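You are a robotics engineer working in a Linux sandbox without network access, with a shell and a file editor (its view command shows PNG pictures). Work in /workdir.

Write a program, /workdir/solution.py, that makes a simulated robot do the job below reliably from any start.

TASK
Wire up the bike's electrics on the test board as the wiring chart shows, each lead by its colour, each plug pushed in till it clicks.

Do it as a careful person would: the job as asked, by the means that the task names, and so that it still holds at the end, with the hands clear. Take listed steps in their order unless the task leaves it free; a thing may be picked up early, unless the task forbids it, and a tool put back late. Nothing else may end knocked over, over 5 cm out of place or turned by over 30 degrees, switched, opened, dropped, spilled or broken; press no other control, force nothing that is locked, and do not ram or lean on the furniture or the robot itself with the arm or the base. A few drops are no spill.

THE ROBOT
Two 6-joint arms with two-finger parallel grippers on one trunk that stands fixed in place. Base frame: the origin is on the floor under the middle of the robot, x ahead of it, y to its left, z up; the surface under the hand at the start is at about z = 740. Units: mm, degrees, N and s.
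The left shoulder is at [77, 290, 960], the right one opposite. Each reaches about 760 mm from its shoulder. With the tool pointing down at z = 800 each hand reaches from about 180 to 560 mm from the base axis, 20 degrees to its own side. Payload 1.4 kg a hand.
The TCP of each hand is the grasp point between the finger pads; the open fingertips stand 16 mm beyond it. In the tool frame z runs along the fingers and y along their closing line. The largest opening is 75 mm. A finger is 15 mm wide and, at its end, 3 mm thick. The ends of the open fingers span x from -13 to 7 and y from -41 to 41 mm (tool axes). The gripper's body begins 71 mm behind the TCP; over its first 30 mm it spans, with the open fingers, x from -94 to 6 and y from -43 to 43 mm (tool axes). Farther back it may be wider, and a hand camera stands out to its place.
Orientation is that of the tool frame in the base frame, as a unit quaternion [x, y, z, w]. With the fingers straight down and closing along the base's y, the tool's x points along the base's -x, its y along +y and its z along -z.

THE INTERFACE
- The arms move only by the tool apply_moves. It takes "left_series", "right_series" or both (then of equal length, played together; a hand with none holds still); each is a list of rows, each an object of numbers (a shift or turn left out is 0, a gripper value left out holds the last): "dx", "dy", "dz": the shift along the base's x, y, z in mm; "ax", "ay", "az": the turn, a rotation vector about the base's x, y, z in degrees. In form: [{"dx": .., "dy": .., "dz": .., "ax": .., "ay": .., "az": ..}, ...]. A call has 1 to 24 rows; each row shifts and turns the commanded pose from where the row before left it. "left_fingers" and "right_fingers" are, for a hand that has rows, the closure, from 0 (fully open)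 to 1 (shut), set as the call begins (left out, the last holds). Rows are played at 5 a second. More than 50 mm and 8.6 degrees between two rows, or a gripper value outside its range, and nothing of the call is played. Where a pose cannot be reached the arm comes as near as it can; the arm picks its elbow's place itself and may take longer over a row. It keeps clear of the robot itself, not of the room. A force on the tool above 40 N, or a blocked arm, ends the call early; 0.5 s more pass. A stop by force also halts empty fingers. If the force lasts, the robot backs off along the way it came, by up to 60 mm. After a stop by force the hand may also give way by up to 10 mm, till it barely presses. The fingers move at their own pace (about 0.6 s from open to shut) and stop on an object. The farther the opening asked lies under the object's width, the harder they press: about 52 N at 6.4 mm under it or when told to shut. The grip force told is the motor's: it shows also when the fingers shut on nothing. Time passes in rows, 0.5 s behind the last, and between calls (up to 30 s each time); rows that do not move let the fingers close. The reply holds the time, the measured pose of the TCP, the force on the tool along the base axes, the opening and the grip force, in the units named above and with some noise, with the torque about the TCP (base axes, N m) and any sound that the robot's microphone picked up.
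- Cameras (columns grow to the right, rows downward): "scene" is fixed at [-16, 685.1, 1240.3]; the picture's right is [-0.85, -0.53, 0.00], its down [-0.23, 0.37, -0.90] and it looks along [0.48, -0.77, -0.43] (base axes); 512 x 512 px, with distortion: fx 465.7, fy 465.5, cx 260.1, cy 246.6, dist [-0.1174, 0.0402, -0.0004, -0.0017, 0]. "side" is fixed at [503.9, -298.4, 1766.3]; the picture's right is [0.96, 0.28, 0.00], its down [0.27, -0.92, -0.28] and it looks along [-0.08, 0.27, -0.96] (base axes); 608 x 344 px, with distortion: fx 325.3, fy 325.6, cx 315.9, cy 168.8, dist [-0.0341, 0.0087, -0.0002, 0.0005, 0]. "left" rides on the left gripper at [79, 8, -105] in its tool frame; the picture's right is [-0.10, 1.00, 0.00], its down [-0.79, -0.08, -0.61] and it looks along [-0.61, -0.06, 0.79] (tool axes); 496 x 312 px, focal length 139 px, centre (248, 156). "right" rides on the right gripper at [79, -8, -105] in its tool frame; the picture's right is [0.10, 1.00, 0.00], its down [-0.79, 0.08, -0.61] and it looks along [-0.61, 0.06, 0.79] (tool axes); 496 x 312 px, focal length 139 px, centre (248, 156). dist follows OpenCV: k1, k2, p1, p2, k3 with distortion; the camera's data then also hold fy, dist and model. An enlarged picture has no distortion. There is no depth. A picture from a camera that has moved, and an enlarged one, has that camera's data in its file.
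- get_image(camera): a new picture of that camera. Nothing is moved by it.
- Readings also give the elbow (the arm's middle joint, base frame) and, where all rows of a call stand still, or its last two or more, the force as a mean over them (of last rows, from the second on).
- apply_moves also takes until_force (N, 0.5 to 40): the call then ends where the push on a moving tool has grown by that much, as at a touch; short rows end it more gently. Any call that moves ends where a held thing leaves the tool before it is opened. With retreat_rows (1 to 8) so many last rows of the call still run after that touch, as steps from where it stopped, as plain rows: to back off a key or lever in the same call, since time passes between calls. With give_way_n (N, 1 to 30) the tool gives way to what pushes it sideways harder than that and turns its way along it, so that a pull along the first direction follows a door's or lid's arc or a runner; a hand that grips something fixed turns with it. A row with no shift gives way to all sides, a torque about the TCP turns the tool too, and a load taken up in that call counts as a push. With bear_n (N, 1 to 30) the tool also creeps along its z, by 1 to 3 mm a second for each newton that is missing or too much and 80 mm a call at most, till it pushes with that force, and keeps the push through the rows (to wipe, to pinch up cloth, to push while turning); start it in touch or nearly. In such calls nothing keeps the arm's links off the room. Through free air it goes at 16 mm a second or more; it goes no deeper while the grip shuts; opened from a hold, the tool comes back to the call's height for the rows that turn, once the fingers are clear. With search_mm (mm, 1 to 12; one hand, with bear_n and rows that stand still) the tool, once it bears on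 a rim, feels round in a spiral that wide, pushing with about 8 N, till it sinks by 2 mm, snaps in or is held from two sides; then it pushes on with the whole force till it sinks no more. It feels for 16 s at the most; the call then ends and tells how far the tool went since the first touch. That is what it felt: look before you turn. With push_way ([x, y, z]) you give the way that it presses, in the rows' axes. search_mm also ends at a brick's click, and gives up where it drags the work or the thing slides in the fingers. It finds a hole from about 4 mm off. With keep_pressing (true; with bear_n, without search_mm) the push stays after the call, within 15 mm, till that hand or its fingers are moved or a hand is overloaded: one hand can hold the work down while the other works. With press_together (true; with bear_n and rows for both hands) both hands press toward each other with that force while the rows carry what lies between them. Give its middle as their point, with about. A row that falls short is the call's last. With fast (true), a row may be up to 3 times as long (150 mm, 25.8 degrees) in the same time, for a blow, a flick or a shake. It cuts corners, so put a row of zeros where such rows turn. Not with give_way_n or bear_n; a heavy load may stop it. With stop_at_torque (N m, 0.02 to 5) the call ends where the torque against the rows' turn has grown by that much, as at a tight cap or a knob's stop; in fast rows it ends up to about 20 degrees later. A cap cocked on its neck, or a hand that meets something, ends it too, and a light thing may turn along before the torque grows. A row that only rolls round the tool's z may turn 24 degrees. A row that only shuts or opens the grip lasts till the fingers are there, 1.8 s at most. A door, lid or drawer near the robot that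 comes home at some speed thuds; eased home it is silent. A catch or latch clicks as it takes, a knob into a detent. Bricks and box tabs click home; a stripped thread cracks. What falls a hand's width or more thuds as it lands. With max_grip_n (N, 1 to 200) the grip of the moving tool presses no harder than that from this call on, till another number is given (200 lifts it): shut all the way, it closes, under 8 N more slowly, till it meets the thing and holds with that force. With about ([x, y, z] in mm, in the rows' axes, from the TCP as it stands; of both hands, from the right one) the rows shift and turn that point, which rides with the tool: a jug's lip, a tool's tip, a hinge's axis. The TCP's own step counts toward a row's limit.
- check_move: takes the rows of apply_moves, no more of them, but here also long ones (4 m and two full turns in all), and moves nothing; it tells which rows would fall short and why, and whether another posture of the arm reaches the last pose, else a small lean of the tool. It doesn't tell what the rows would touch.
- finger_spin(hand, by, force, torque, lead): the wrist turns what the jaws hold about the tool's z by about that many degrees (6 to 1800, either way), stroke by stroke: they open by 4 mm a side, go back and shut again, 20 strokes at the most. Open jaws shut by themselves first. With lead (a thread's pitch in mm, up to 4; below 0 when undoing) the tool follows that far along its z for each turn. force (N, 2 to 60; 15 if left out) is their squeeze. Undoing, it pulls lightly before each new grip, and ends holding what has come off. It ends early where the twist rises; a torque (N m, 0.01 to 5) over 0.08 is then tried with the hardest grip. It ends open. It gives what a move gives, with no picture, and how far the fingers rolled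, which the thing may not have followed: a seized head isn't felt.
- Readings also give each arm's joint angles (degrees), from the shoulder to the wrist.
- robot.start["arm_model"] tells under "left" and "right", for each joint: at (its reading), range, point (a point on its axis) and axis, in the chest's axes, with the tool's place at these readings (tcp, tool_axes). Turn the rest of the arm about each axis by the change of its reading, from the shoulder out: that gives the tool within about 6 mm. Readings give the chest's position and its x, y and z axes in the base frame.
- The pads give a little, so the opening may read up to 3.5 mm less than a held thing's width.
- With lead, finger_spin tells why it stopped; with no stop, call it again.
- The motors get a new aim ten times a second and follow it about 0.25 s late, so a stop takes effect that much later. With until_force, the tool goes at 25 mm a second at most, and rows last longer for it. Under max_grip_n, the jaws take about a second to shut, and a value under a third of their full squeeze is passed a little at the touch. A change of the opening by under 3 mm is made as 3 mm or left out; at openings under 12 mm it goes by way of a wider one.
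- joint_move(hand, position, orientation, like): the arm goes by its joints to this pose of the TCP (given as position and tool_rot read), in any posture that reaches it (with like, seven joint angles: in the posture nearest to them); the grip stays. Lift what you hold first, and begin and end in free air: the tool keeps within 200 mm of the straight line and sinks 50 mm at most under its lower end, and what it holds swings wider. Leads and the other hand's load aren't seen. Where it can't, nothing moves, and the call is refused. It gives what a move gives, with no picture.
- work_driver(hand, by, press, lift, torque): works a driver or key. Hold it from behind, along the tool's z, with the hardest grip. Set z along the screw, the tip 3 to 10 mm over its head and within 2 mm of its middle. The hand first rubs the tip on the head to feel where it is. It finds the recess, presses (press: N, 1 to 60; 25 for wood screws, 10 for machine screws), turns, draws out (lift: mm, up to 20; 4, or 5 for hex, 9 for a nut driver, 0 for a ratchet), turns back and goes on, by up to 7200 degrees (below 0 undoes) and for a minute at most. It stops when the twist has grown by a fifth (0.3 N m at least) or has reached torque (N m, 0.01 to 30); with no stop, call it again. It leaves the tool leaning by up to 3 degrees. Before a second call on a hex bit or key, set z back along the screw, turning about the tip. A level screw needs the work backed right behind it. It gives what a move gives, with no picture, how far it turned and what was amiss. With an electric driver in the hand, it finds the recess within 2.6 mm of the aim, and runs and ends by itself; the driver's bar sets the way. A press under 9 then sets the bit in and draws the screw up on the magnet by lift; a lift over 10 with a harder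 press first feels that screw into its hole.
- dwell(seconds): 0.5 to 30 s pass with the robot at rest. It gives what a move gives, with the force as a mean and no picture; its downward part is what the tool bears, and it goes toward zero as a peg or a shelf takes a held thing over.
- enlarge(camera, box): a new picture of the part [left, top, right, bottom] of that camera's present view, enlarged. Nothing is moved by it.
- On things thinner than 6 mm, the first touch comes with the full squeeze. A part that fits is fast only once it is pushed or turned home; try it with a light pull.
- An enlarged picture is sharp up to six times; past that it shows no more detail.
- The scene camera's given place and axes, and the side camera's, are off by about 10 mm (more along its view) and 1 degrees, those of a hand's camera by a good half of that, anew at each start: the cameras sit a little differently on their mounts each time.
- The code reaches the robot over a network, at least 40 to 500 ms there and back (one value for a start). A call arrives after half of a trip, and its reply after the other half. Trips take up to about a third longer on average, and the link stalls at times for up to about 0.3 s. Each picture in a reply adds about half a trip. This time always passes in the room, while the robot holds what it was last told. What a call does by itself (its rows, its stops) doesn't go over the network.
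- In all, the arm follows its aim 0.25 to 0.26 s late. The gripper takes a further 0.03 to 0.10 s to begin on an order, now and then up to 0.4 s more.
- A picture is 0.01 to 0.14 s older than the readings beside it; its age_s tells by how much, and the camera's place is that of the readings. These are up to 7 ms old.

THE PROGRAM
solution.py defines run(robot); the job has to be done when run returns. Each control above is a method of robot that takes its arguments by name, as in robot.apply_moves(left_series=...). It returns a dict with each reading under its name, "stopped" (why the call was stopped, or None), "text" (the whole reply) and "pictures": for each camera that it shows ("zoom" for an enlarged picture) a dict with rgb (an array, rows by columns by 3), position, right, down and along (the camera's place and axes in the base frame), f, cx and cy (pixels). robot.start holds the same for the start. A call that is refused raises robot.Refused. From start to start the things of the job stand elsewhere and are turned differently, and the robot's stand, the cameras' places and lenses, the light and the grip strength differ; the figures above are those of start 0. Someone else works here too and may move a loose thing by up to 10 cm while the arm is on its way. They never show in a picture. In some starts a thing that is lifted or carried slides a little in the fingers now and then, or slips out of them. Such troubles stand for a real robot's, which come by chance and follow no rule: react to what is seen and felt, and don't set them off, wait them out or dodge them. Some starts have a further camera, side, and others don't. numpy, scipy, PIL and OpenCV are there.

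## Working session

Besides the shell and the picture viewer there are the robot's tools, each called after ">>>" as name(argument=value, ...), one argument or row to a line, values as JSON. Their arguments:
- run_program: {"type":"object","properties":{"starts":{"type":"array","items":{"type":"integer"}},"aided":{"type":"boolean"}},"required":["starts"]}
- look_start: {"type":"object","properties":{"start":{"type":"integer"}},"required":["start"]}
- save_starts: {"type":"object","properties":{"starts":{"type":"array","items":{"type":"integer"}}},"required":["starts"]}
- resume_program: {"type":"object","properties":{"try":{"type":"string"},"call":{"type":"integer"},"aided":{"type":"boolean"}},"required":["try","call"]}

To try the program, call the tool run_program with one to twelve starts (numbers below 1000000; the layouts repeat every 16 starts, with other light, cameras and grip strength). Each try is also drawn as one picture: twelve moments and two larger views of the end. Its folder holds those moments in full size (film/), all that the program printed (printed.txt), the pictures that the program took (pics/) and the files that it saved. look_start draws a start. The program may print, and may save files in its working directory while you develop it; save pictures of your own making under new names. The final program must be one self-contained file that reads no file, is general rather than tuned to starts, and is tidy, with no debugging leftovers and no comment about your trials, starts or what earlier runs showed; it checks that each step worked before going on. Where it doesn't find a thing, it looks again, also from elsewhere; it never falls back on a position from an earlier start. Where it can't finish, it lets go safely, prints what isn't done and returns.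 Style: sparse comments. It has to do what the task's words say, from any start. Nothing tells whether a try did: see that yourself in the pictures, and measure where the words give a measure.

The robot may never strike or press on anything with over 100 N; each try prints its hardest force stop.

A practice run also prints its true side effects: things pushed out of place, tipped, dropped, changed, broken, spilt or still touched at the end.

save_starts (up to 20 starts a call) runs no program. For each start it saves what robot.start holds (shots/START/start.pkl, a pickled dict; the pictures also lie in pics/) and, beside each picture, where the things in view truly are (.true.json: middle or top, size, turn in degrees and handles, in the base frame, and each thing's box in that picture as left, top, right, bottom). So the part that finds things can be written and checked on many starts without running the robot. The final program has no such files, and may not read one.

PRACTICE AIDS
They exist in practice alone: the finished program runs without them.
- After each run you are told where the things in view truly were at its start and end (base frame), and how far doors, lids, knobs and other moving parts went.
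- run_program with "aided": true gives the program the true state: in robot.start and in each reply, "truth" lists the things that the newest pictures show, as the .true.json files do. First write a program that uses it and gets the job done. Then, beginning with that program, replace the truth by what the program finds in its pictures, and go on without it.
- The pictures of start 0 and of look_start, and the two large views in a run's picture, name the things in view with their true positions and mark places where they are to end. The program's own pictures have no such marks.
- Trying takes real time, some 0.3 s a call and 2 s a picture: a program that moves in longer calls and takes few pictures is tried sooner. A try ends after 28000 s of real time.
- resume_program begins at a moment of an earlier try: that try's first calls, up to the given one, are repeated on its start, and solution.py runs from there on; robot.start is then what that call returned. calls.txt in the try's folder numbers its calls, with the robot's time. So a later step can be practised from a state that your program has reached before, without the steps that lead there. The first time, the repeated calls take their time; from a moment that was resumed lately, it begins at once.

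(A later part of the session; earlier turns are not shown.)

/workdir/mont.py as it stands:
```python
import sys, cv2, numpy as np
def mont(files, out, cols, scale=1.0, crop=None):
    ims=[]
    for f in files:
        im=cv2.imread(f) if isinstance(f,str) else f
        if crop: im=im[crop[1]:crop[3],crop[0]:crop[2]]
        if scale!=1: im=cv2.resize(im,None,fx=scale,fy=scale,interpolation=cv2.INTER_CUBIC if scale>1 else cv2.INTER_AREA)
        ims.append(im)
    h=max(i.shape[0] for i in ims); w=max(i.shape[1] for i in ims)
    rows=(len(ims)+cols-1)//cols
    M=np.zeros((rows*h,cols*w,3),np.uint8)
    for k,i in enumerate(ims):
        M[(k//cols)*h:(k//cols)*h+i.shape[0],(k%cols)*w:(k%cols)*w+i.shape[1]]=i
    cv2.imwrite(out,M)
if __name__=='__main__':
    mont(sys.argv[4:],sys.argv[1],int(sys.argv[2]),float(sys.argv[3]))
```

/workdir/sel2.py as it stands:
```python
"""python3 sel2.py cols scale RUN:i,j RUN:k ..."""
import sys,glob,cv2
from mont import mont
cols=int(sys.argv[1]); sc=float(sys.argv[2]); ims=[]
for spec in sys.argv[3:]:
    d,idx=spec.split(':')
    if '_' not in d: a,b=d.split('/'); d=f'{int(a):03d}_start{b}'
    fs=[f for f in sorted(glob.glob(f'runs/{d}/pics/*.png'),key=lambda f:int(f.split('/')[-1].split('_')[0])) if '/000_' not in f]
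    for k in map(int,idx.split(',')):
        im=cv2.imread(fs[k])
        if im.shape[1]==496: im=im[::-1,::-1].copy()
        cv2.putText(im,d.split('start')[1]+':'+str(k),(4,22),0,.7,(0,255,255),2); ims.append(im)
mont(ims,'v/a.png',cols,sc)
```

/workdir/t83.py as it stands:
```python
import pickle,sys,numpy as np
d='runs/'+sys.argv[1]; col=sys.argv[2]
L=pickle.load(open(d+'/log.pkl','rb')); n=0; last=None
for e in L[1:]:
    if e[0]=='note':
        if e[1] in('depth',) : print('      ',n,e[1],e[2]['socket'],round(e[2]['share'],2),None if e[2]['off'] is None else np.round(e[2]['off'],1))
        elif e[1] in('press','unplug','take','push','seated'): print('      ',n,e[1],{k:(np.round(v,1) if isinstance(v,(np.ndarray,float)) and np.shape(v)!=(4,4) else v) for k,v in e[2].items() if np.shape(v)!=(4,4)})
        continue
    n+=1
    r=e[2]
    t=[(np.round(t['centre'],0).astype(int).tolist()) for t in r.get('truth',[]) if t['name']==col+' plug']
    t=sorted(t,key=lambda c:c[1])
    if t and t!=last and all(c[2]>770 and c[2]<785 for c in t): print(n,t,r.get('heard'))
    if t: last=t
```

```bash
cd /workdir && python3 t83.py 038_start56 yellow | grep -v depth | head -70; python3 show.py 038_start56 -s | tail -5; cat show.py | head -40
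```

```text
       42 take {'colour': 'red', 'hand': 'right', 'socket': 8}
       65 push {'now': array([ 9.9, -1. ,  0.2]), 'clicked': True, 'stopped': None}
       70 take {'colour': 'red', 'hand': 'left', 'socket': 5}
       95 push {'now': array([7.7, 0.2, 1.8]), 'clicked': True, 'stopped': None}
       101 take {'colour': 'yellow', 'hand': 'left', 'socket': 7}
       123 take {'colour': 'yellow', 'hand': 'left', 'socket': 7}
       146 push {'now': array([10.9,  0.1,  1.9]), 'clicked': True, 'stopped': None}
       151 take {'colour': 'yellow', 'hand': 'right', 'socket': 10}
       157 take {'colour': 'yellow', 'hand': 'right', 'socket': 10}
       163 unplug {'colour': 'yellow', 'socket': 7}
       166 seated {'socket': 7, 'share': np.float64(0.9), 'off': array([ 0.7, -0.6, -0. ,  1.9,  0.1,  1. ])}
       178 take {'colour': 'yellow', 'hand': 'right', 'socket': 10}
       202 push {'now': array([9.6, 0.1, 0.3]), 'clicked': True, 'stopped': None}
       206 take {'colour': 'yellow', 'hand': 'right', 'socket': 7}
214 [[479, -183, 778], [401, -40, 774]] None
216 [[479, -183, 778], [435, -35, 778]] None
217 [[479, -183, 778], [440, -34, 777]] None
219 [[479, -183, 778], [454, -33, 779]] None
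220 [[479, -183, 778], [459, -35, 778]] None
222 [[479, -183, 778], [460, -35, 778]] None
223 [[479, -183, 778], [464, -35, 778]] None
224 [[479, -183, 778], [466, -36, 778]] None
225 [[479, -183, 778], [469, -36, 777]] None
226 [[479, -183, 778], [474, -35, 778]] None
227 [[479, -183, 778], [479, -35, 777]] snap
       227 push {'now': array([10.5, -0.5,  0.6]), 'clicked': True, 'stopped': None}
       234 take {'colour': 'white', 'hand': 'left', 'socket': 0}
       266 take {'colour': 'white', 'hand': 'left', 'socket': 4}
       290 push {'now': array([ 9.3,  0.1, -0.3]), 'clicked': True, 'stopped': None}
       294 take {'colour': 'white', 'hand': 'left', 'socket': 0}
       315 push {'now': array([ 9.5, -1.8,  2.4]), 'clicked': True, 'stopped': None}
       323 take {'colour': 'purple', 'hand': 'left', 'socket': 1}
       348 push {'now': array([ 8.8, -1.5, -0.4]), 'clicked': True, 'stopped': None}
       352 take {'colour': 'purple', 'hand': 'left', 'socket': 2}
       356 take {'colour': 'purple', 'hand': 'left', 'socket': 2}
       371 take {'colour': 'purple', 'hand': 'left', 'socket': 2}
       397 unplug {'colour': 'purple', 'socket': 1}
       400 seated {'socket': 1, 'share': np.float64(0.8), 'off': array([-0.5,  0.2,  0. ,  2.2, -0.2,  0.7])}
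       412 take {'colour': 'purple', 'hand': 'left', 'socket': 2}
       436 push {'now': array([10.2, -0.4,  0.2]), 'clicked': True, 'stopped': None}
       440 take {'colour': 'purple', 'hand': 'left', 'socket': 1}
       461 push {'now': array([ 8.2, -1.9, -0.3]), 'clicked': True, 'stopped': None}
       468 take {'colour': 'blue', 'hand': 'right', 'socket': 12}
       493 push {'now': array([8.1, 1.3, 1. ]), 'clicked': True, 'stopped': None}
       497 take {'colour': 'blue', 'hand': 'right', 'socket': 9}
       517 push {'now': array([11.6, -0.3,  0.9]), 'clicked': True, 'stopped': None}
       523 take {'colour': 'green', 'hand': 'right', 'socket': 13}
       546 push {'now': array([9.1, 1. , 2.1]), 'clicked': True, 'stopped': None}
       550 take {'colour': 'green', 'hand': 'right', 'socket': 11}
       572 push {'now': array([9.9, 1.1, 0.7]), 'clicked': True, 'stopped': None}
       579 take {'colour': 'orange', 'hand': 'left', 'socket': 3}
       603 push {'now': array([11.5,  0.2,  0.6]), 'clicked': True, 'stopped': None}
       607 take {'colour': 'orange', 'hand': 'left', 'socket': 6}
       628 push {'now': array([10.5, -0.1,  1. ]), 'clicked': True, 'stopped': None}
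       654 press {'socket': 1}
       658 seated {'socket': 1, 'share': np.float64(1.0), 'off': array([-3.9, -1.6, -0. , -1.7, -0. ,  0.1])}
       663 push {'now': array([ 6.2, -1.1,  1.1]), 'clicked': False, 'stopped': None}
       665 press {'socket': 7}
       669 seated {'socket': 7, 'share': np.float64(1.0), 'off': array([-0.9, -0.8, -0. ,  2.4, -0. ,  1.1])}
       672 push {'now': array([ 9.7, -0.8,  0.8]), 'clicked': False, 'stopped': None}
       698 press {'socket': 1}
       701 seated {'socket': 1, 'share': np.float64(1.0), 'off': array([-2.8, -0. ,  0. ,  0.7, -0.2,  0.3])}
       704 push {'now': array([ 7.7, -0.2,  1.1]), 'clicked': False, 'stopped': None}
       730 press {'socket': 7}
       733 seated {'socket': 7, 'share': np.float64(0.9), 'off': array([-0.2, -0.9, -0. ,  3.1, -0. ,  1.1])}
737 [[479, -183, 778], [479, -36, 777]] None
738 [[479, -183, 778], [479, -35, 777]] None
       738 push {'now': array([10.3, -1.5,  0.7]), 'clicked': False, 'stopped': None}
758 p196 depth socket=7 share=0.98 off=[-0.6 -1.2 0.0 -1.0 -0.5 0.8]
761 p197 depth socket=0 share=0.43 off=[0.4 -1.7 0.0 -3.2 -1.1 0.1]
762 p198 depth socket=1 share=0.96 off=[-2.2 -0.7 -0.0 4.1 0.0 -0.3]
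763 p199 depth socket=2 share=1.0 off=[-0.3 -1.7 0.0 -0.4 -0.4 -0.0]
764 p200 depth socket=3 share=1.0 off=[-0.3 -1.5 -0.0 -1.3 0.2 -0.0]
"""python3 show.py RUN [from] [to]: the notes of a try"""
import sys,pickle,numpy as np
np.set_printoptions(precision=1,suppress=True,linewidth=250)
L=pickle.load(open(f'runs/{sys.argv[1]}/log.pkl','rb')); N=[int(x) for x in sys.argv[2:] if x.isdigit()]; a,b=(N+[0,10**9][len(N):])
def P(p): return '(%.0f %.0f %.0f°)'%(p[0,3],p[1,3],np.degrees(np.arctan2(p[1,0],p[0,0])))
def F(v):
    if isinstance(v,np.ndarray) and v.shape==(4,4): return P(v)
    if isinstance(v,(float,np.floating)): return '%.1f'%v if abs(v)>=1 else '%.2f'%v
    if isinstance(v,(list,tuple)): return '['+' '.join(F(x) for x in v)+']'
    if isinstance(v,np.ndarray): return '['+' '.join('%.1f'%x for x in v.ravel())+']'
    return str(v)
n=0;k=0
for e in L[1:]:
    if e[0]!='note': n+=1; k+=len(e[2].get('pictures',{})); continue
    if not a<=k<=b: continue
    if e[1]=='scan': print(n,f'p{k-1}','scan',' '.join(f'{c[0]}{P(p)}{s*100:.0f}'+(f'/{k[0]:.1f}' if k and k[0]>.5 else '') for c,p,s,*k in e[2]['found']) if '-s' in sys.argv else len(e[2]['found']))
    else: print(n,f'p{k-1}',e[1],' '.join(f'{x}={F(v)}' for x,v in e[2].items() if x not in('held','moved')))
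```

```bash
cd /workdir && python3 show.py 038_start56 | grep -E "depth socket=(1|7) |seated" ; python3 sel2.py 3 1 38/56:198,196
```

```text
166 p47 seated socket=7 share=0.94 off=[0.7 -0.6 -0.0 1.9 0.1 1.0]
400 p85 seated socket=1 share=0.82 off=[-0.5 0.2 0.0 2.2 -0.2 0.7]
633 p122 depth socket=1 share=0.93 off=[-1.8 -0.3 -0.0 3.1 -0.0 0.8]
641 p129 depth socket=7 share=1.0 off=[-1.3 -0.6 0.0 0.2 -0.8 0.1]
645 p131 depth socket=7 share=0.62 off=[-1.6 2.4 0.0 15.9 -0.3 2.7]
658 p140 seated socket=1 share=1.0 off=[-3.9 -1.6 -0.0 -1.7 -0.0 0.1]
669 p141 seated socket=7 share=0.97 off=[-0.9 -0.8 -0.0 2.4 -0.0 1.1]
683 p148 depth socket=7 share=0.67 off=[-1.5 1.6 -0.0 20.4 -0.2 2.0]
692 p156 depth socket=7 share=1.0 off=[-0.9 -0.2 0.0 -1.3 -0.7 -0.3]
696 p158 depth socket=1 share=0.93 off=[-2.0 -0.7 -0.0 3.3 -0.0 -0.2]
701 p161 seated socket=1 share=1.0 off=[-2.8 -0.0 0.0 0.7 -0.2 0.3]
709 p163 depth socket=1 share=0.95 off=[-2.1 -0.9 -0.0 3.2 0.0 -0.4]
717 p170 depth socket=7 share=1.0 off=[-1.5 -0.6 0.0 -1.2 -0.8 -0.5]
721 p172 depth socket=7 share=0.62 off=[-1.9 2.5 0.0 15.7 -0.3 2.5]
733 p181 seated socket=7 share=0.94 off=[-0.2 -0.9 -0.0 3.1 -0.0 1.1]
749 p188 depth socket=7 share=0.63 off=[-1.5 2.4 -0.0 16.0 -0.2 1.6]
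758 p196 depth socket=7 share=0.98 off=[-0.6 -1.2 0.0 -1.0 -0.5 0.8]
762 p198 depth socket=1 share=0.96 off=[-2.2 -0.7 -0.0 4.1 0.0 -0.3]
```

```bash
cd /workdir && python3 sel2.py 3 1 38/56:198,140,161,122,196,131
```

```text
(no output)
```

View /workdir/v/a.png

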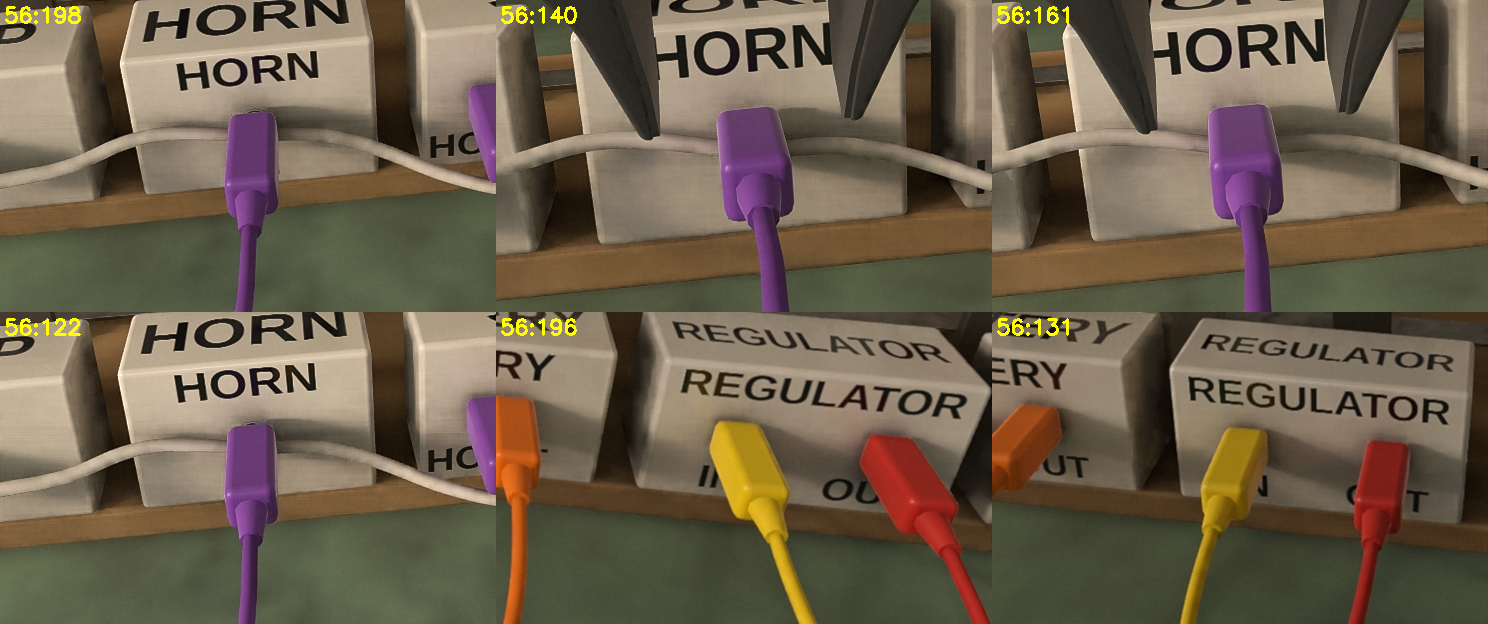

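```bash
cd /workdir && python3 show.py 038_start52 -s | sed -n '/^40[0-9] /,/^47[0-9] /p' | cut -c1-260; python3 show.py 038_start52 | tail -4
```

```text
400 p84 scan r(409 -262 -12°)99 w(400 16 -39°)87 r(420 -215 -12°)60/1.3 w(376 -51 -48°)59/0.5
402 p85 scan r(409 -261 -12°)99 w(402 14 -40°)77 r(420 -214 -14°)69/1.3
405 p86 scan w(399 14 -38°)97 w(374 -52 -47°)73/2.0 r(410 -205 4°)40/3.4
405 p86 spot cost=93.0 spot=(387 104 1°)
405 p86 plan colour=white hand=left socket=0 spot=(387 104 1°) side=-1
405 p86 take colour=white hand=left plug=(402 14 -40°) socket=0
407 p87 close colour=white plug=(400 13 -38°) share=1.0 crowding=0.00
412 p88 touch colour=white toe=0.39 pitch=0.68 rise=-0.34 share=1.0 off=[-0.7 0.7 -0.4] plug=(399 14 -38°)
413 p88 shut opening=12.1
415 p88 hoisted opening=12.1 hook=[409.9 8.0 1216.5] hand=left
416 p88 hanging opening=12.1 hook=[429.8 103.0 1215.0] hand=left
417 p88 landed opening=11.9 spot=(387 104 1°) hand=left
421 p89 sight socket=0 holes=[] shift=[0.0 0.0 0.0]
428 p89 probe now=[5.5 1.3 0.8]
429 p89 push now=[9.4 0.1 1.1] clicked=True stopped=None
429 p89 try socket=0 aim=[0 0] clicked=True
433 p90 scan w(378 135 -2°)97/1.4 r(412 -203 4°)37/3.0 r(406 -261 168°)36
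433 p90 take colour=white hand=left plug=(378 135 -2°) socket=4
435 p91 close colour=white plug=(380 134 -1°) share=1.0 crowding=1.1
438 p92 touch colour=white toe=0.24 pitch=-4.2 rise=1.1 share=0.97 off=[-4.0 -0.1 -0.3] plug=(377 134 -2°)
443 p93 touch colour=white toe=0.51 pitch=-4.0 rise=0.94 share=0.93 off=[-2.1 0.2 -0.7] plug=(377 134 -2°)
444 p93 shut opening=12.1
446 p93 resync gap=[-0.4 -23.0 7.3 -4.1 -0.7 -1.7]
450 p94 sight socket=4 holes=[5] shift=[-0.3 -1.8 0.2]
458 p94 probe now=[3.7 7.8 -1.5]
459 p94 push now=[0.3 4.6 -2.7] clicked=False stopped=None
459 p94 try socket=4 aim=[0 0] clicked=False
467 p94 probe now=[6.0 4.5 1.2]
468 p94 push now=[7.9 -0.0 -2.1] clicked=True stopped=None
468 p94 try socket=4 aim=[0 2] clicked=True
471 p94 resync gap=[0.1 24.1 -3.9 4.3 0.7 -0.8]
546 p118 depth socket=0 share=0.33 off=[-0.1 -0.6 0.0 -3.1 0.4 -1.1]
547 p119 depth socket=1 share=1.0 off=[-2.5 -1.9 -0.0 -3.7 0.0 2.8]
548 p120 depth socket=2 share=0.98 off=[-1.3 -0.5 -0.0 -0.3 0.3 0.3]
549 p121 depth socket=3 share=0.88 off=[-1.9 -0.4 -0.0 -1.1 0.0 0.3]
```

View /workdir/runs/038_start52/film/11_907s.png

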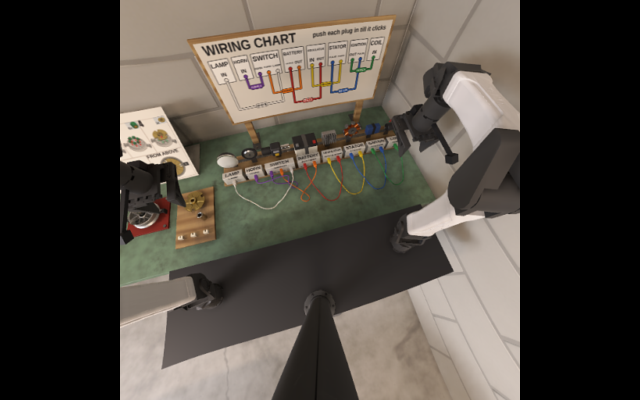

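```bash
cd /workdir && python3 sel2.py 3 1 38/52:90,91,93,94,119,120
```

```text
(no output)
```

View /workdir/v/a.png

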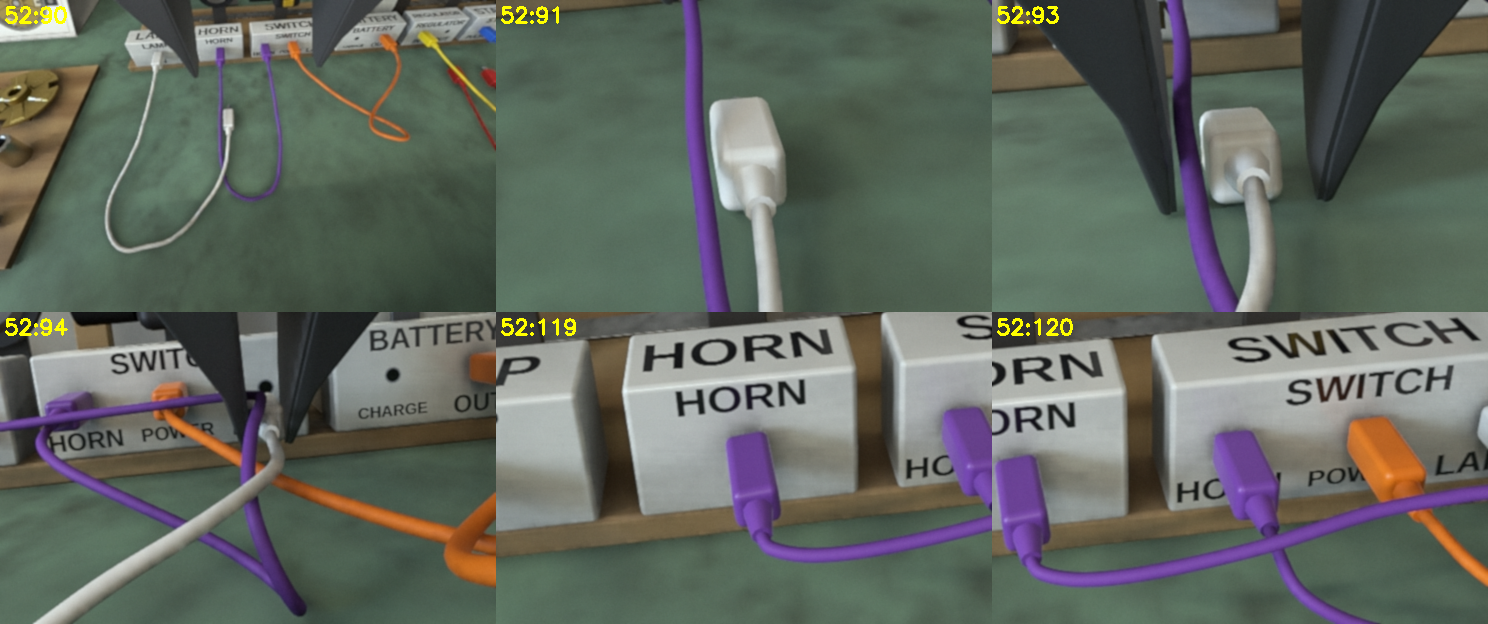

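```bash
cd /workdir && cat > t84.py <<'EOF'
import pickle,sys,glob,numpy as np
np.set_printoptions(precision=1,suppress=True,linewidth=200)
rows=[]
for run in sys.argv[1:]:
  for d in sorted(glob.glob(f'runs/{run}_start*')):
    try: L=pickle.load(open(d+'/log.pkl','rb'))
    except Exception: continue
    n=0;k=0; plan=None; ok=False; close=None; take=None
    for e in L[1:]:
        if e[0]!='note': n+=1; k+=len(e[2].get('pictures',{})); continue
        t,v=e[1],e[2]
        if t=='plan': plan=v; ok=False
        if t=='try' and v['clicked'] and plan is not None and plan['socket']==v['socket']: ok=True
        if t=='trouble': plan=None; ok=False
        if t=='take': take=v
        if t=='close':
            close=v
            if ok and plan is not None and v['colour']==plan['colour']:
                off=v['plug'][:3,3]-plan['spot'][:3,3]
                rows.append((d[5:],v['colour'],plan['socket'],plan['side'],plan['hand'],off[0],off[1],np.degrees(np.arctan2(v['plug'][1,0],v['plug'][0,0])),v.get('crowding',-1),k-1))
                plan=None; ok=False
        if t=='resync' and np.linalg.norm(v['gap'][:3])>9: print(d[5:],n,'p',k-1,'resync',v['gap'],take and take['colour'],close and close.get('crowding'))
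pickle.dump(rows,open('v/land.pkl','wb'))
import collections
for side in(1,-1):
  for hand in ('left','right'):
    r=np.array([x[5:8] for x in rows if x[3]==side and x[4]==hand]); print(side,hand,len(r),'mean',r.mean(0),'sd',r.std(0),'med',np.median(r,0))
for c in 'white purple orange red yellow blue green'.split():
    r=np.array([(x[5],x[6]*x[3],x[7]*x[3]) for x in rows if x[1]==c]); print(c,len(r),'mean',r.mean(0),'sd',r.std(0))
for x in rows:
    if x[1]=='white': print(x[:5],np.array(x[5:9]),x[9])
EOF
python3 t84.py 036 037 038
```

```text
036_start28 506 p 99 resync [ 3.5 -5.8  6.2 -0.6 -0.7 -0.2] blue 0.0
036_start31 573 p 115 resync [  4.2 -22.6   5.2  -3.2  -0.7  -1.6] white 1.1984733
036_start31 589 p 116 resync [-7.1 18.2 -3.9  3.3  1.5  0.4] white 1.1984733
036_start34 97 p 31 resync [-0.5  0.9 -9.   0.5  0.1 -0.1] purple 0.0
036_start34 130 p 35 resync [ 0.6 -2.9  9.6 -0.7 -0.6  0. ] purple 0.0050750664
036_start37 462 p 90 resync [ 1.7  0.4  9.6 -0.3 -0.6  0.2] white 0.0
037_start38 465 p 91 resync [-2.7  3.5 -9.   0.9  0.4  0.3] orange 6.7214177e-07
037_start39 324 p 75 resync [-2.6  6.3  6.3  0.6  0.3  0.4] purple 1.505681
037_start39 464 p 109 resync [-6.3  1.8 -7.9  0.2  0.7 -0.2] blue 0.0
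037_start39 579 p 127 resync [-8.   3.6 -5.7  0.9  0.8 -0.7] orange 0.0047646645
037_start39 604 p 130 resync [ 1.3 -2.   8.8 -0.8 -0.3  0.5] orange 0.0021354174
037_start42 283 p 60 resync [ 5.6 -5.   6.6 -0.1 -0.5  0.2] blue 0.00055495783
037_start43 254 p 66 resync [-14.5  -3.5 -11.3  -0.5   3.9  -0.2] purple 2.770918
037_start43 258 p 66 resync [17.2  2.1 12.2  0.8 -3.5 -0.1] purple 2.770918
037_start47 455 p 91 resync [  4.1 -19.4   5.2  -3.7  -0.7  -1.8] white 1.0542648
037_start47 471 p 92 resync [-5.2 22.2 -6.2  4.1  0.9  0.8] white 1.0542648
037_start48 228 p 49 resync [-11.7  -1.6 -13.4   0.5   3.4  -1.4] green 0.0
037_start48 581 p 112 resync [  6.5 -23.7   5.4  -3.9  -0.7  -1.7] white 1.2319605
037_start48 605 p 113 resync [-4.6 24.6 -6.9  4.1  0.9  1.4] white 1.2319605
038_start52 446 p 93 resync [ -0.4 -23.    7.3  -4.1  -0.7  -1.7] white 1.1270685
038_start52 471 p 94 resync [ 0.1 24.1 -3.9  4.3  0.7 -0.8] white 1.1270685
038_start53 262 p 61 resync [ 9.4 -2.6  4.7  0.5 -0.8  0.7] green 0.0
038_start53 340 p 72 resync [ -0.1   2.7 -10.5   0.4   0.4  -0.1] red 0.0120606925
038_start53 493 p 95 resync [ 1.9 -0.   8.8 -0.6 -0.4  0.1] orange 0.0
038_start53 496 p 96 resync [-5.6  1.3 -9.7  0.7  0.4  0.1] white 0.0
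038_start55 109 p 32 resync [-1.4 -2.3 -9.1 -1.   0.1 -0.2] yellow 0.023936756
038_start55 114 p 33 resync [ 3.2  2.9  8.   1.2 -0.3  0.2] yellow 0.0
038_start58 445 p 88 resync [-3.2  3.5 -8.3  0.9  0.4  0.1] orange 6.546636e-06
038_start58 455 p 90 resync [ 2.9 -4.1  7.9 -0.9 -0.6  0.1] orange 0.0
038_start59 122 p 35 resync [ 2.4  3.8  8.8  0.8 -0.5 -0.3] yellow 0.0
1 left 23 mean [-8.7  7.9 17.7] sd [ 6.  12.6 28.7] med [-10.4   7.6  17.3]
1 right 117 mean [-1.7 -7.3 13. ] sd [ 9.6 14.9 14.7] med [-2.7 -9.7 11.1]
-1 left 88 mean [ -2.9  25.6 -11.7] sd [ 9.7 15.  21.6] med [-1.2 29.1 -5.8]
-1 right 20 mean [ -7.    9.4 -14.3] sd [11.3 15.  35.7] med [-5.6 13.5 -7. ]
white 38 mean [ -7.1 -19.3   7.4] sd [ 8.8 18.4 17.6]
purple 35 mean [ -5.9 -14.2  21.4] sd [10.6 22.5 31.1]
orange 37 mean [  0.1 -19.8  10.7] sd [ 8.1 19.  19.4]
red 36 mean [  4.6 -11.   13.2] sd [12.5 12.  22.4]
yellow 34 mean [ -1.  -17.8  12.9] sd [ 7.7 11.9 17.9]
blue 34 mean [-3.5 -6.7 10.5] sd [ 4.8 17.7 19.2]
green 34 mean [-9.7  2.3 16.1] sd [ 5.  11.  13.7]
('036_start26', 'white', 4, 1, 'left') [-10.9  -1.2   8.6   0. ] 87
('036_start27', 'white', 4, 1, 'right') [  0.1 -29.1   6.9   0. ] 44
('036_start28', 'white', 0, -1, 'left') [ 0.4 35.3 -6.2  0.1] 65
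('036_start29', 'white', 4, 1, 'right') [-1.3 -7.4 17.8  0. ] 78
('036_start30', 'white', 0, -1, 'left') [ 4.4 41.2  1.9  1.2] 47
('036_start31', 'white', 0, -1, 'left') [-7.2 29.2  3.9  1.2] 114
('036_start32', 'white', 0, -1, 'left') [-1.8 27.8 -3.   0.8] 101
('036_start32', 'white', 0, -1, 'left') [ -3.6   5.8 -14.2   0. ] 117
('036_start33', 'white', 0, -1, 'left') [ 0.9 32.7 -1.1  0. ] 60
('036_start34', 'white', 0, -1, 'left') [-15.9  17.5 -28.3   1. ] 88
('036_start35', 'white', 4, 1, 'right') [ -1.6 -16.1  17.3   0. ] 86
('036_start36', 'white', 4, 1, 'right') [-27.5 -58.1  14.    0. ] 75
('036_start37', 'white', 4, 1, 'left') [-5.7 -5.3 11.6  0. ] 92
('037_start38', 'white', 0, -1, 'left') [-10.9  19.7 -11.9   1.1] 78
('037_start39', 'white', 0, -1, 'left') [-4.9 43.1  9.6  0. ] 45
('037_start40', 'white', 0, -1, 'left') [-4.2 34.  -1.6  0. ] 64
('037_start41', 'white', 0, -1, 'left') [-3.7 30.   2.2  0. ] 35
('037_start42', 'white', 4, 1, 'left') [-14.2  -9.3   8.9   0. ] 84
('037_start43', 'white', 4, 1, 'right') [  1.4 -24.9   9.5   0. ] 43
('037_start44', 'white', 0, -1, 'left') [-0.5 34.6 -5.9  0. ] 60
('037_start45', 'white', 0, -1, 'left') [ -3.1 -13.9 -19.3   0. ] 110
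('037_start46', 'white', 0, -1, 'left') [-5.  34.7 -4.7  1.2] 43
('037_start46', 'white', 4, 1, 'left') [ -4.4   5.4 -67.4   0.8] 118
('037_start47', 'white', 0, -1, 'left') [-8.6 27.3  0.4  1.3] 88
('037_start48', 'white', 0, -1, 'left') [-30.6  29.   -4.8   1.3] 109
('037_start48', 'white', 0, -1, 'left') [-17.3  16.7 -24.5   1.3] 124
('037_start49', 'white', 0, -1, 'left') [ 0.8 35.1  0.2  0. ] 53
('038_start50', 'white', 0, -1, 'left') [-8.9 27.3  7.7  0. ] 116
('038_start51', 'white', 0, -1, 'left') [-9.5 20.  -2.8  0. ] 92
('038_start51', 'white', 0, -1, 'left') [-14.6  10.7 -27.    0. ] 137
('038_start52', 'white', 0, -1, 'left') [-7.1 30.4 -0.5  1.1] 91
('038_start53', 'white', 4, 1, 'left') [ 9.1 19.1 26.1  0. ] 101
('038_start54', 'white', 0, -1, 'left') [-32.9 -16.6 -24.    0. ] 89
('038_start55', 'white', 0, -1, 'left') [-5.  37.9  5.2  0. ] 68
('038_start56', 'white', 4, 1, 'left') [-11.4  -4.   56.9   0. ] 67
('038_start57', 'white', 4, 1, 'left') [-10.6  14.5  19.7   0. ] 43
('038_start58', 'white', 4, 1, 'left') [-3.8  6.   2.1  0. ] 98
('038_start59', 'white', 0, -1, 'left') [-1.1 34.9 -0.6  0. ] 56
```

```bash
cd /workdir && cat src/30_plug.py
```

```text
# Hue and saturation of the leads once the socket blocks are taken as white.
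HUES = {'red': (2, .76), 'orange': (24, .83), 'yellow': (50, .81), 'green': (134, .62), 'blue': (222, .71), 'purple': (271, .57)}
COLOURS = [*HUES, 'white']
# A plug: x along its pin, origin in the middle of its body.
BODY = np.array([12.87, 6.45, 6.45])
ROUNDING = 2.47
PIN_TIP = np.array([22.87, 0., 0.])
TAIL = np.array([-23., 0., 0.])
CORD = 390.
SLEEVE = np.array([[-16., 3.62], [-18, 3.32], [-20, 3.02]])
Plug = collections.namedtuple('Plug', 'colour pose score cover crowding', defaults=(0., 0.))
CORNERS = np.array(list(itertools.product((-1, 1), repeat=3)))


def ramp(value, low, high):
    return np.clip((value - low) / (high - low), 0, 1).astype(np.float32)


def shades(view):
    """For each lead's colour and for the bench mat, how surely each pixel shows it."""
    if view.shades is None:
        balanced = cv2.GaussianBlur((view.rgb / view.geometry.white).astype(np.float32), (0, 0), .6) + np.float32(.004)
        hue, saturation, value = cv2.split(cv2.cvtColor(balanced, cv2.COLOR_RGB2HSV))
        greenness = balanced[..., 1] / balanced[..., ::2].mean(-1)
        mat = (greenness > 1.1) & (saturation < .35)
        tint = cv2.GaussianBlur(np.log(balanced[..., ::2] / balanced[..., 1:2]), (0, 0), .6)
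        level, mat_tint = (np.median(value[mat]), np.median(tint[mat], 0)) if mat.mean() > .05 else (.5, np.full(2, -.2))
        view.shades = {
            'mat': ramp(-np.linalg.norm(tint - mat_tint, axis=-1) / np.linalg.norm(mat_tint), -.65, -.35),
            'white': ramp(-saturation, -.24, -.14) * ramp(-greenness, -1.12, -1.05) * ramp(value / level, .95, 1.3)}
        for name, (own_hue, own_saturation) in HUES.items():
            width = 11 if own_hue < 60 else 22
            floor = .7 if name in ('orange', 'yellow') else .55
            view.shades[name] = (ramp(-np.abs(wrap(hue - own_hue)), -1.3 * width, -.8 * width) * ramp(value, .07, .13)
                                 * ramp(saturation / own_saturation, floor - .13, floor + .13))
    return view.shades


def outline(view, plug):
    """Points of the plug's silhouette: place in the plug, outward direction in the picture, and radius."""
    core = CORNERS * (BODY - ROUNDING)
    corners = view.project(apply(plug, core))
    hull = cv2.convexHull(corners.astype(np.float32), returnPoints=False)[:, 0]
    scale = view.scale(plug[:3, 3])
    points, normals, radii = [], [], []
    for a, b in zip(hull, np.roll(hull, -1)):
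        edge = corners[b] - corners[a]
        normal = unit(np.array([edge[1], -edge[0]]) + 1e-9)
        normal *= np.sign(normal @ (corners[a] - corners.mean(0)))
        count = int(np.linalg.norm(edge) / scale / 1.3) + 1
        for t in (np.arange(count) + .5) / count:
            points.append(core[a] + t * (core[b] - core[a]))
            normals.append(normal)
            radii.append(ROUNDING)
    points, normals, radii = np.array(points), np.array(normals), np.array(radii)
    root, end = view.project(apply(plug, [[-BODY[0], 0, 0], [-BODY[0] - 25, 0, 0]]))
    rim = view.project(apply(plug, points)) + normals * ROUNDING * scale
    along = unit(end - root + 1e-9)
    across = np.array([along[1], -along[0]])
    free = (np.abs((rim - root) @ across) > 4.6 * scale) | ((rim - root) @ along < -4.6 * scale)
    points, normals, radii = list(points[free]), list(normals[free]), list(radii[free])
    for (x, radius), sign in itertools.product(SLEEVE, (-1, 1)):
        pixel = view.project(apply(plug, [x, 0, 0])) + sign * across * radius * scale
        if cv2.pointPolygonTest(corners[hull].astype(np.float32), tuple(map(float, pixel)), True) < -2.5 * scale:
            points.append([x, 0, 0])
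            normals.append(sign * across)
            radii.append(radius)
    return np.array(points), np.array(normals), np.array(radii)


def rim_distance(view, plug, points, normals, radii):
    world = apply(plug, points)
    pixels = view.project(world)
    depth = (world - view.camera[:3, 3]) @ view.camera[:3, 2]
    return pixels, radii * view.f / depth * np.sqrt(1 + (view.flat(pixels) * normals).sum(1) ** 2)


def find_edges(view, colour, pixels, normals, reach):
    """Along each normal, the shift to where the plug's colour ends, and how clear that edge is."""
    steps = np.arange(-np.ceil(reach) - 3, np.ceil(reach) + 3.1, .5)
    lines = pixels[:, None] + steps[:, None] * normals[:, None]
    lines = lines + np.array([-1, 0, 1])[:, None, None, None] * (normals[:, ::-1] * [1, -1])[:, None]
    rgb = sample(view.rgb.astype(np.float32), lines).mean(0) / view.geometry.white
    shade, mat = (sample(shades(view)[name], lines).mean(0) for name in (colour, 'mat'))
    slope = ndimage.gaussian_filter1d(rgb, 1.6, axis=1, order=1)
    slope = np.linalg.norm(slope - .6 * slope.mean(-1, keepdims=True), axis=-1)
    within, beyond = np.roll(shade, 5, 1), np.roll(shade, -6, 1)
    trust = within * (1.15 - beyond if colour == 'white' else 1 - beyond)
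    trust = np.maximum(trust * (.6 + .4 * np.roll(mat, -6, 1)), (1 - np.roll(mat, 5, 1)) * np.roll(mat, -6, 1))
    score = np.sqrt(slope) * trust * np.exp(-.5 * (steps / (1.2 * reach)) ** 2) * (np.abs(steps) <= reach)
    rows = np.arange(len(pixels))
    peak = (slope >= np.roll(slope, 1, 1)) & (slope > np.roll(slope, -1, 1))
    best = np.clip((score * peak).argmax(1), 1, len(steps) - 2)
    a, b, c = (slope[rows, best + k] for k in (-1, 0, 1))
    shift = steps[best] + .5 * np.clip((a - c) / (2 * (a - 2 * b + c) - 1e-9), -1, 1)
    return shift, np.minimum((score * peak)[rows, best] / .08, 1) * inside(pixels, 4)


def fit_plug(views, colour, plug, prior, reach=4.):
    """Fits the plug's silhouette. Returns its pose and the share of the outline that was found."""
    for span in (reach, reach, .6 * reach, 1.5, 1., 1.):
        seen = []
        for view in views:
            points, normals, radii = outline(view, plug)
            pixels, offset = rim_distance(view, plug, points, normals, radii)
            scale = view.scale(plug[:3, 3])
            shift, clear = find_edges(view, colour, pixels + normals * offset[:, None], normals, max(span * scale, 2))
            seen.append((view, points, normals, radii, (pixels * normals).sum(1) + offset + shift, clear, .6 + .15 * scale))

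        def misses(candidate):
            out = []
            for view, points, normals, radii, edge, _, noise in seen:
                pixels, offset = rim_distance(view, candidate, points, normals, radii)
                out.append(((pixels * normals).sum(1) + offset - edge) / noise)
            return np.concatenate(out + [prior(candidate)])

        clear = np.concatenate([s[5] for s in seen])
        miss = misses(plug)
        jac = np.array([(misses(plug @ nudge(.05 * e)) - miss) / .05 for e in np.eye(6)]).T
        step, weight = np.zeros(6), np.ones(len(miss))
        for softness in (3, 2, 1, 1):
            weight[:len(clear)] = clear / (1 + ((miss + jac @ step)[:len(clear)] / (softness * max(span / 2, .7))) ** 2)
            step = -np.linalg.solve((jac.T * weight) @ jac + .003 * np.eye(6), (jac.T * weight) @ miss)
        plug = plug @ nudge(step)
    return plug, float(np.mean((clear > .4) & (np.abs(miss + jac @ step)[:len(clear)] < 1.2)))


def lying(table, slack=1., pitch=4.):
    def prior(plug):
        tilt = np.degrees(plug[2, :2])
        return np.array([plug[2, 3] - table - BODY[2] - .06 * abs(tilt[1]), tilt[0] / pitch, tilt[1] / 10]) / slack
    return prior


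def seated_in(home):
    def prior(plug):
        return difference(inverse(home) @ plug, np.eye(4)) / [6, 3, .1, 15, 1, 1.5]
    return prior


def bench_map(view, world, height):
    """The picture's colours laid flat on the board's frame, a pixel to the millimetre."""
    pixels = view.project(apply(world.frame(), MAP_POINTS + [0, 0, height]))
    seen = inside(pixels, 2) & ~(sample(gripper_mask(view), pixels) > 0)
    return {name: sample(shade, pixels) * seen for name, shade in shades(view).items()}, seen


def gripper_mask(view):
    mask = np.zeros((HEIGHT, WIDTH), np.uint8)
    for sign in (-1, 1):
        y = view.opening / 2
        finger = [[x, sign * (y + out), z] for x, out, z in
                  ((6, 0, 16), (6, 3, 16), (-8, 0, 16), (6, 30, -71), (6, 0, -71), (-94, 0, -71), (-94, 20, -71))]
        cv2.fillConvexPoly(mask, cv2.convexHull(view.project(apply(view.tool, finger)).astype(np.int32)), 1)
    return mask


MAP_ORIGIN = np.array([-440., -520.])
MAP_POINTS = np.stack(np.meshgrid(np.arange(440) + MAP_ORIGIN[0], np.arange(1040) + MAP_ORIGIN[1], [0.], indexing='ij'), -1)[:, :, 0]


def on_map(layer, points):
    """A bench map's values at points given in the board's frame."""
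    return sample(layer, (np.asarray(points)[..., :2] - MAP_ORIGIN + .5)[..., ::-1])


def follow_cord(layer, point, angle, step=6.):
    """Places and headings along a cord in a bench map, a step apart."""
    trail = []
    for _ in range(int(CORD / step)):
        angles = angle + np.arange(-40, 41, 4.)
        rays = point + np.array([way(a) for a in angles])[:, None] * np.arange(3., 24, 2)[:, None]
        support = on_map(layer, rays) @ np.linspace(1.5, .5, rays.shape[1]) / rays.shape[1] * np.cos(np.radians(angles - angle)) ** 2
        if support.max() < .2:
            break
        angle = angles[support.argmax()]
        point = point + step * way(angle)
        trail.append(pose(point, turn('z', angle)))
    return trail


def plug_template(angle):
    x, y = np.meshgrid(np.arange(-36, 37.), np.arange(-36, 37.), indexing='ij')
    c, s = way(angle)[:2]
    along, across = x * c + y * s, np.abs(y * c - x * s)
    parts = [((np.abs(along) < 11.5) & (across < 5.5), .7), ((along < -14) & (along > -24) & (across < 2.5), .2),
             ((along < -24) & (along > -34) & (across < 1.8), .1), ((along > 19) & (along < 28) & (across < 3), -.25),
             ((along < -21) & (along > -32) & (across > 6) & (across < 9), -.15),
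             ((np.abs(along) < 12) & (across > 11) & (across < 14), -.2)]
    return sum(mask * weight / mask.sum() for mask, weight in parts).ravel()


ANGLES = np.arange(-180, 180, 6.)
TEMPLATES = np.array([plug_template(a) for a in ANGLES], np.float32)


def spot_plugs(shade):
    """Places and headings in a bench map that look like a plug with its cord, best first."""
    thick = cv2.GaussianBlur(shade, (0, 0), 3.5)
    padded = np.pad(shade, 36)
    rows, columns = np.nonzero(thick[::2, ::2] > .66)
    if not 0 < len(rows) < 4000:
        return []
    places = np.c_[rows, columns] * 2
    scores = np.array([padded[i:i + 73, j:j + 73].ravel() for i, j in places]) @ TEMPLATES.T
    found = []
    for k in np.argsort(-scores.max(1)):
        if scores[k].max() > .55 and all(np.linalg.norm(places[k] + MAP_ORIGIN - f[0]) > 13 for f in found):
            found.append((places[k] + MAP_ORIGIN, ANGLES[scores[k].argmax()], scores[k].max()))
    return found


def showing(view, colour, plug, points):
    return sample(shades(view)[colour], view.project(apply(plug, points)))


def colour_of(view, plug):
    body = [[x, y, z] for x in (-10, -5, 0, 5) for y in (-3, 0, 3) for z in (0, 4)]
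    shares = {colour: showing(view, colour, plug, body).mean() for colour in COLOURS}
    shares['white'] = .3 * shares['white'] + .15 * (1 - showing(view, 'mat', plug, body).mean())
    best = max(shares, key=shares.get)
    return best if shares[best] > .17 else None


def tail(view, colour, plug):
    """How clearly a cord leaves the plug at its back."""
    points = [[[x, y * width, z] for y in np.linspace(-1, 1, 9)] for x, width, z in ((-22, 1, 0), (-29, 3, -1), (-35, 5, -2), (-41, 8, -3))]
    return showing(view, colour, plug, points).max(1).mean()


def patch(xs, ys, z):
    return np.array([[x, y, z] for x in xs for y in ys], float)


def clutter(view, colour, plug):
    """How much of other plugs and cords lies on the plug, and how much where the fingers come down; above 1 it is too much."""
    hull = cv2.convexHull(view.project(apply(plug, np.r_[CORNERS * BODY, CORNERS * [0, 4, 4] - [26, 0, 0]])).astype(np.float32))
    top = np.r_[patch(np.arange(-11, 9, 1.5), (-3.5, -1.2, 1.2, 3.5), 6.4), patch(np.arange(-25, -14, 1.5), (-1, 1), 3)]
    cover = max(showing(view, other, plug, top).mean() / (2 if other == 'white' else 1) for other in COLOURS if other != colour)
    sides = []
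    for sign in (-1, 1):
        side = patch(np.arange(-16, 1, 1.5), sign * np.arange(9., 17.5, 1.5), -4)
        apart = [cv2.pointPolygonTest(hull, tuple(map(float, pixel)), True) < -1.5 for pixel in view.project(apply(plug, side))]
        sides.append(np.max([showing(view, other, plug, side) * (apart if other == colour else 1) for other in COLOURS], 0).mean())
    return cover / .08, max(sides) / .36


def fit_between_fingers(view, colour, guess, table):
    """The plug's pose from close by: level, unless it clearly shows otherwise."""
    level = fit_plug([view], colour, guess, lying(table, 3., .15), 5.)
    fits = [fit_plug([view], colour, guess, lying(table, 3.), 5.)]
    if fits[0][1] < .7:
        fits += [fit_plug([view], colour, guess @ nudge([0, 0, lift, roll, dip, 0]), lying(table, 8.), 5.)
                 for lift, roll, dip in ((2, 0, 10), (4, 0, 20), (2, 30, 0), (2, -30, 0))]
    floor = min(table, BENCH) - 3
    fits = [fit for fit in fits if fit[1] > level[1] + .07 and apply(fit[0], CORNERS * (BODY - 1))[:, 2].min() > floor]
    return max(fits + [level], key=lambda fit: fit[1])


def settle_on(view, colour, plug, reach):
    """The plug lying near a guess, pin first, and how well it fits."""
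    plug, share = fit_plug([view], colour, plug, lying(BENCH, .5), reach)
    reverse = plug @ nudge([0, 0, 0, 0, 0, 180])
    if tail(view, colour, reverse) > tail(view, colour, plug) + .3:
        plug, share = fit_plug([view], colour, reverse, lying(BENCH, .5), 2.)
    return plug, share * (colour_of(view, plug) == colour)


def find_plugs(view, world, colours):
    """The loose plugs in a picture, surest first."""
    maps, _ = bench_map(view, world, BODY[2])
    on_mat = cv2.blur(maps['mat'], (61, 61)) > .25
    found = []
    for colour in colours:
        for place, angle, score in spot_plugs(maps[colour] * on_mat * (MAP_POINTS[..., 0] < -6))[:4]:
            plug, share = settle_on(view, colour, world.frame() @ pose([*place, BODY[2]], turn('z', angle)), 4.)
            found.append(Plug(colour, plug, share * score))
    kept = []
    for plug in sorted(found, key=lambda p: -p.score):
        if plug.score > .3 and all(distance(plug.pose, other.pose) > (10 if plug.score > .6 or other.colour != plug.colour else 34)
                                   for other in kept):
            kept.append(Plug(*plug[:3], *clutter(view, plug.colour, plug.pose)))
    return kept


def read_chart(view, world):
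    """Each socket's colour, from the order of the wires under the chart's terminals; None if that is unclear."""
    across, up = np.meshgrid(np.arange(1.1, -1.1, -.002), np.arange(.7, -.2, -.006))
    pixels = view.project(view.camera[:3, 3] + 400 * np.stack([np.ones_like(up), across, up], -1) @ world.frame()[:3, :3].T)
    balanced = cv2.GaussianBlur(sample((view.rgb / view.geometry.white).astype(np.float32), pixels), (0, 0), .8)
    hue, saturation, value = cv2.split(cv2.cvtColor(balanced, cv2.COLOR_RGB2HSV))
    saturation = saturation * inside(pixels) * (value > .15)
    hues = np.array([own for own, _ in HUES.values()])
    pairs = np.array([pair for pair in itertools.combinations(SOCKETS, 2) if pair[1] - pair[0] > 400])
    votes = collections.Counter()
    for row_hue, row in zip(hue, saturation):
        wires = find_peaks(row, height=.3, prominence=.2, width=(0, 14))[0]
        if not 12 <= len(wires) <= 18:
            continue
        names = np.array(list(HUES))[np.abs(wrap(row_hue[wires, None] - hues)).argmin(1)]
        for first, last in itertools.product(wires[:3], wires[-3:]):
            expected = first + (SOCKETS - pairs[:, :1]) / (pairs[:, 1:] - pairs[:, :1]) * (last - first)
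            gaps = np.abs(expected[..., None] - wires) / (expected[:, -1] - expected[:, 0])[:, None, None]
            for gap in gaps[(gaps.min(-1) < .012).sum(1) == 12]:
                chart = tuple(str(names[g.argmin()]) if g.min() < .012 else 'white' for g in gap)
                votes[chart] += all(chart.count(colour) == 2 for colour in COLOURS)
    ranked = votes.most_common(2) + [(None, 0)] * 2
    return ranked[0][0] if ranked[0][1] > 2 * ranked[1][1] + 2 else None
```

```bash
cd /workdir && cat cap2.py; grep -n "def load_pk" -A25 lib.py; cat mk.sh final.py; ls dev; cat t82.py | head -40
```

```text
"""python3 cap2.py RUN...: replays a try, keeps the views at close/touch/sight notes with the locals (surv/pk_RUN.pkl)"""
import sys,pickle,lib,copy
from lib import *
for d in sys.argv[1:]:
    src=open(f'runs/{d}/solution.py').read().split('import pickle as _pickle')[0]
    G={'__name__':'m'}; exec(src,G); out=[]
    R=Replay(f'runs/{d}'); job=G['Wiring'](R)
    def nt(kind,**x):
        f=sys._getframe(1).f_locals
        rec=dict(kind=kind,k=R.k-1,n=R.n,data={a:b for a,b in x.items() if a!='found'})
        if kind in('close','touch','sight'):
            v=f['view']
            rec.update(hand=f['arm'].hand,rgb=v.rgb,f=v.f,centre=v.centre,tool=v.tool,camera=v.camera,opening=v.opening,white=v.geometry.white,board=job.world.board.copy(),filled=set(job.filled),truth=job.rig.reading.get('truth'),held=job.held,guess=f.get('guess'),score=getattr(f.get('plug'),'score',None))
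        out.append(rec)
    G['note']=nt
    try: job.work()
    except Replay.End: pass
    print(d,R.n,len(R.calls),len(out)); pickle.dump(out,open(f'surv/pk_{d}.pkl','wb'))
80:def load_pk(d):
81-    out=[]
82-    for x in pickle.load(open(f'/workdir/surv/pk_{d}.pkl','rb')):
83-        v=View.__new__(View); v.__dict__.update(x); v.run=d
84-        if 'rgb' in x:
85-            v.geometry=_G(); v.geometry.white=x['white']; v.geometry.hand=x['hand']; v.shades=None; v.holes={}; v.world=World([]); v.world.board=x['board']
86-        out.append(v)
87-    return out
#!/bin/bash
cat src/*.py "$@" dev/log.py > solution.py
python3 -c "import ast;ast.parse(open('solution.py').read())"
"""builds the clean solution.py: no notes, no logger"""
import glob,re,ast
s=''.join(open(f).read() for f in sorted(glob.glob('src/*.py')))
s=''.join(l for l in s.splitlines(True) if not re.match(r'\s*note\(',l))
assert 'note(' not in s
ast.parse(s); open('solution.py','w').write(s)
e1.py
e2.py
e3.py
e4.py
e5.py
e6.py
e7.py
e8.py
log.py
state.py
survey.py
x1.py
x2.py
x3.py
x4.py
x5.py
x6.py
x7.py
x8.py
import glob,os
from lib import *
N=0;D=[]
for f in sorted(glob.glob('surv/pk_03*.pkl')):
    V=load_pk(f[8:-4])
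    for i,v in enumerate(V):
        if v.kind!='touch': continue
        x=v.data
        if x['toe']>6.5: continue
        N+=1; toe=BENCH+x['toe']
        p,sh=fit_between_fingers(v,x['colour'],v.guess,toe)
        pitch,rise=np.degrees(p[2,0])+.8,p[2,3]-BODY[2]-.5-toe
        flat=-3<pitch<6 and abs(rise)<2 and sh>.6 and abs(p[2,1])<.25
        if flat: p,sh=fit_plug([v],x['colour'],p,lying(toe,.15),3.)
        d=difference(p,x['plug']); dx=d[:3]@p[:3,0]; dp=np.degrees(p[2,0]-x['plug'][2,0]); D.append((dx,dp,rise,x['rise']))
        if (abs(dp)>3 or abs(dx)>3) and V[i+1].kind=='shut':
            tr=[(t['tilt'],t['centre'][2]) for t in (v.truth or []) if t['name']==x['colour']+' plug' and np.linalg.norm(np.array(t['centre'][:2])-x['plug'][:2,3])<22]
            print(v.run[-2:],v.k,x['colour'][0],'toe%.1f old pit%.0f rise%.1f sh%.2f | new pit%.0f rise%.1f sh%.2f dx%.1f'%(x['toe'],x['pitch'],x['rise'],x['share'],pitch,rise,sh,dx),flat,tr)
D=np.array(D); print(N,np.percentile(D,[2,10,50,90,98],axis=0))
```

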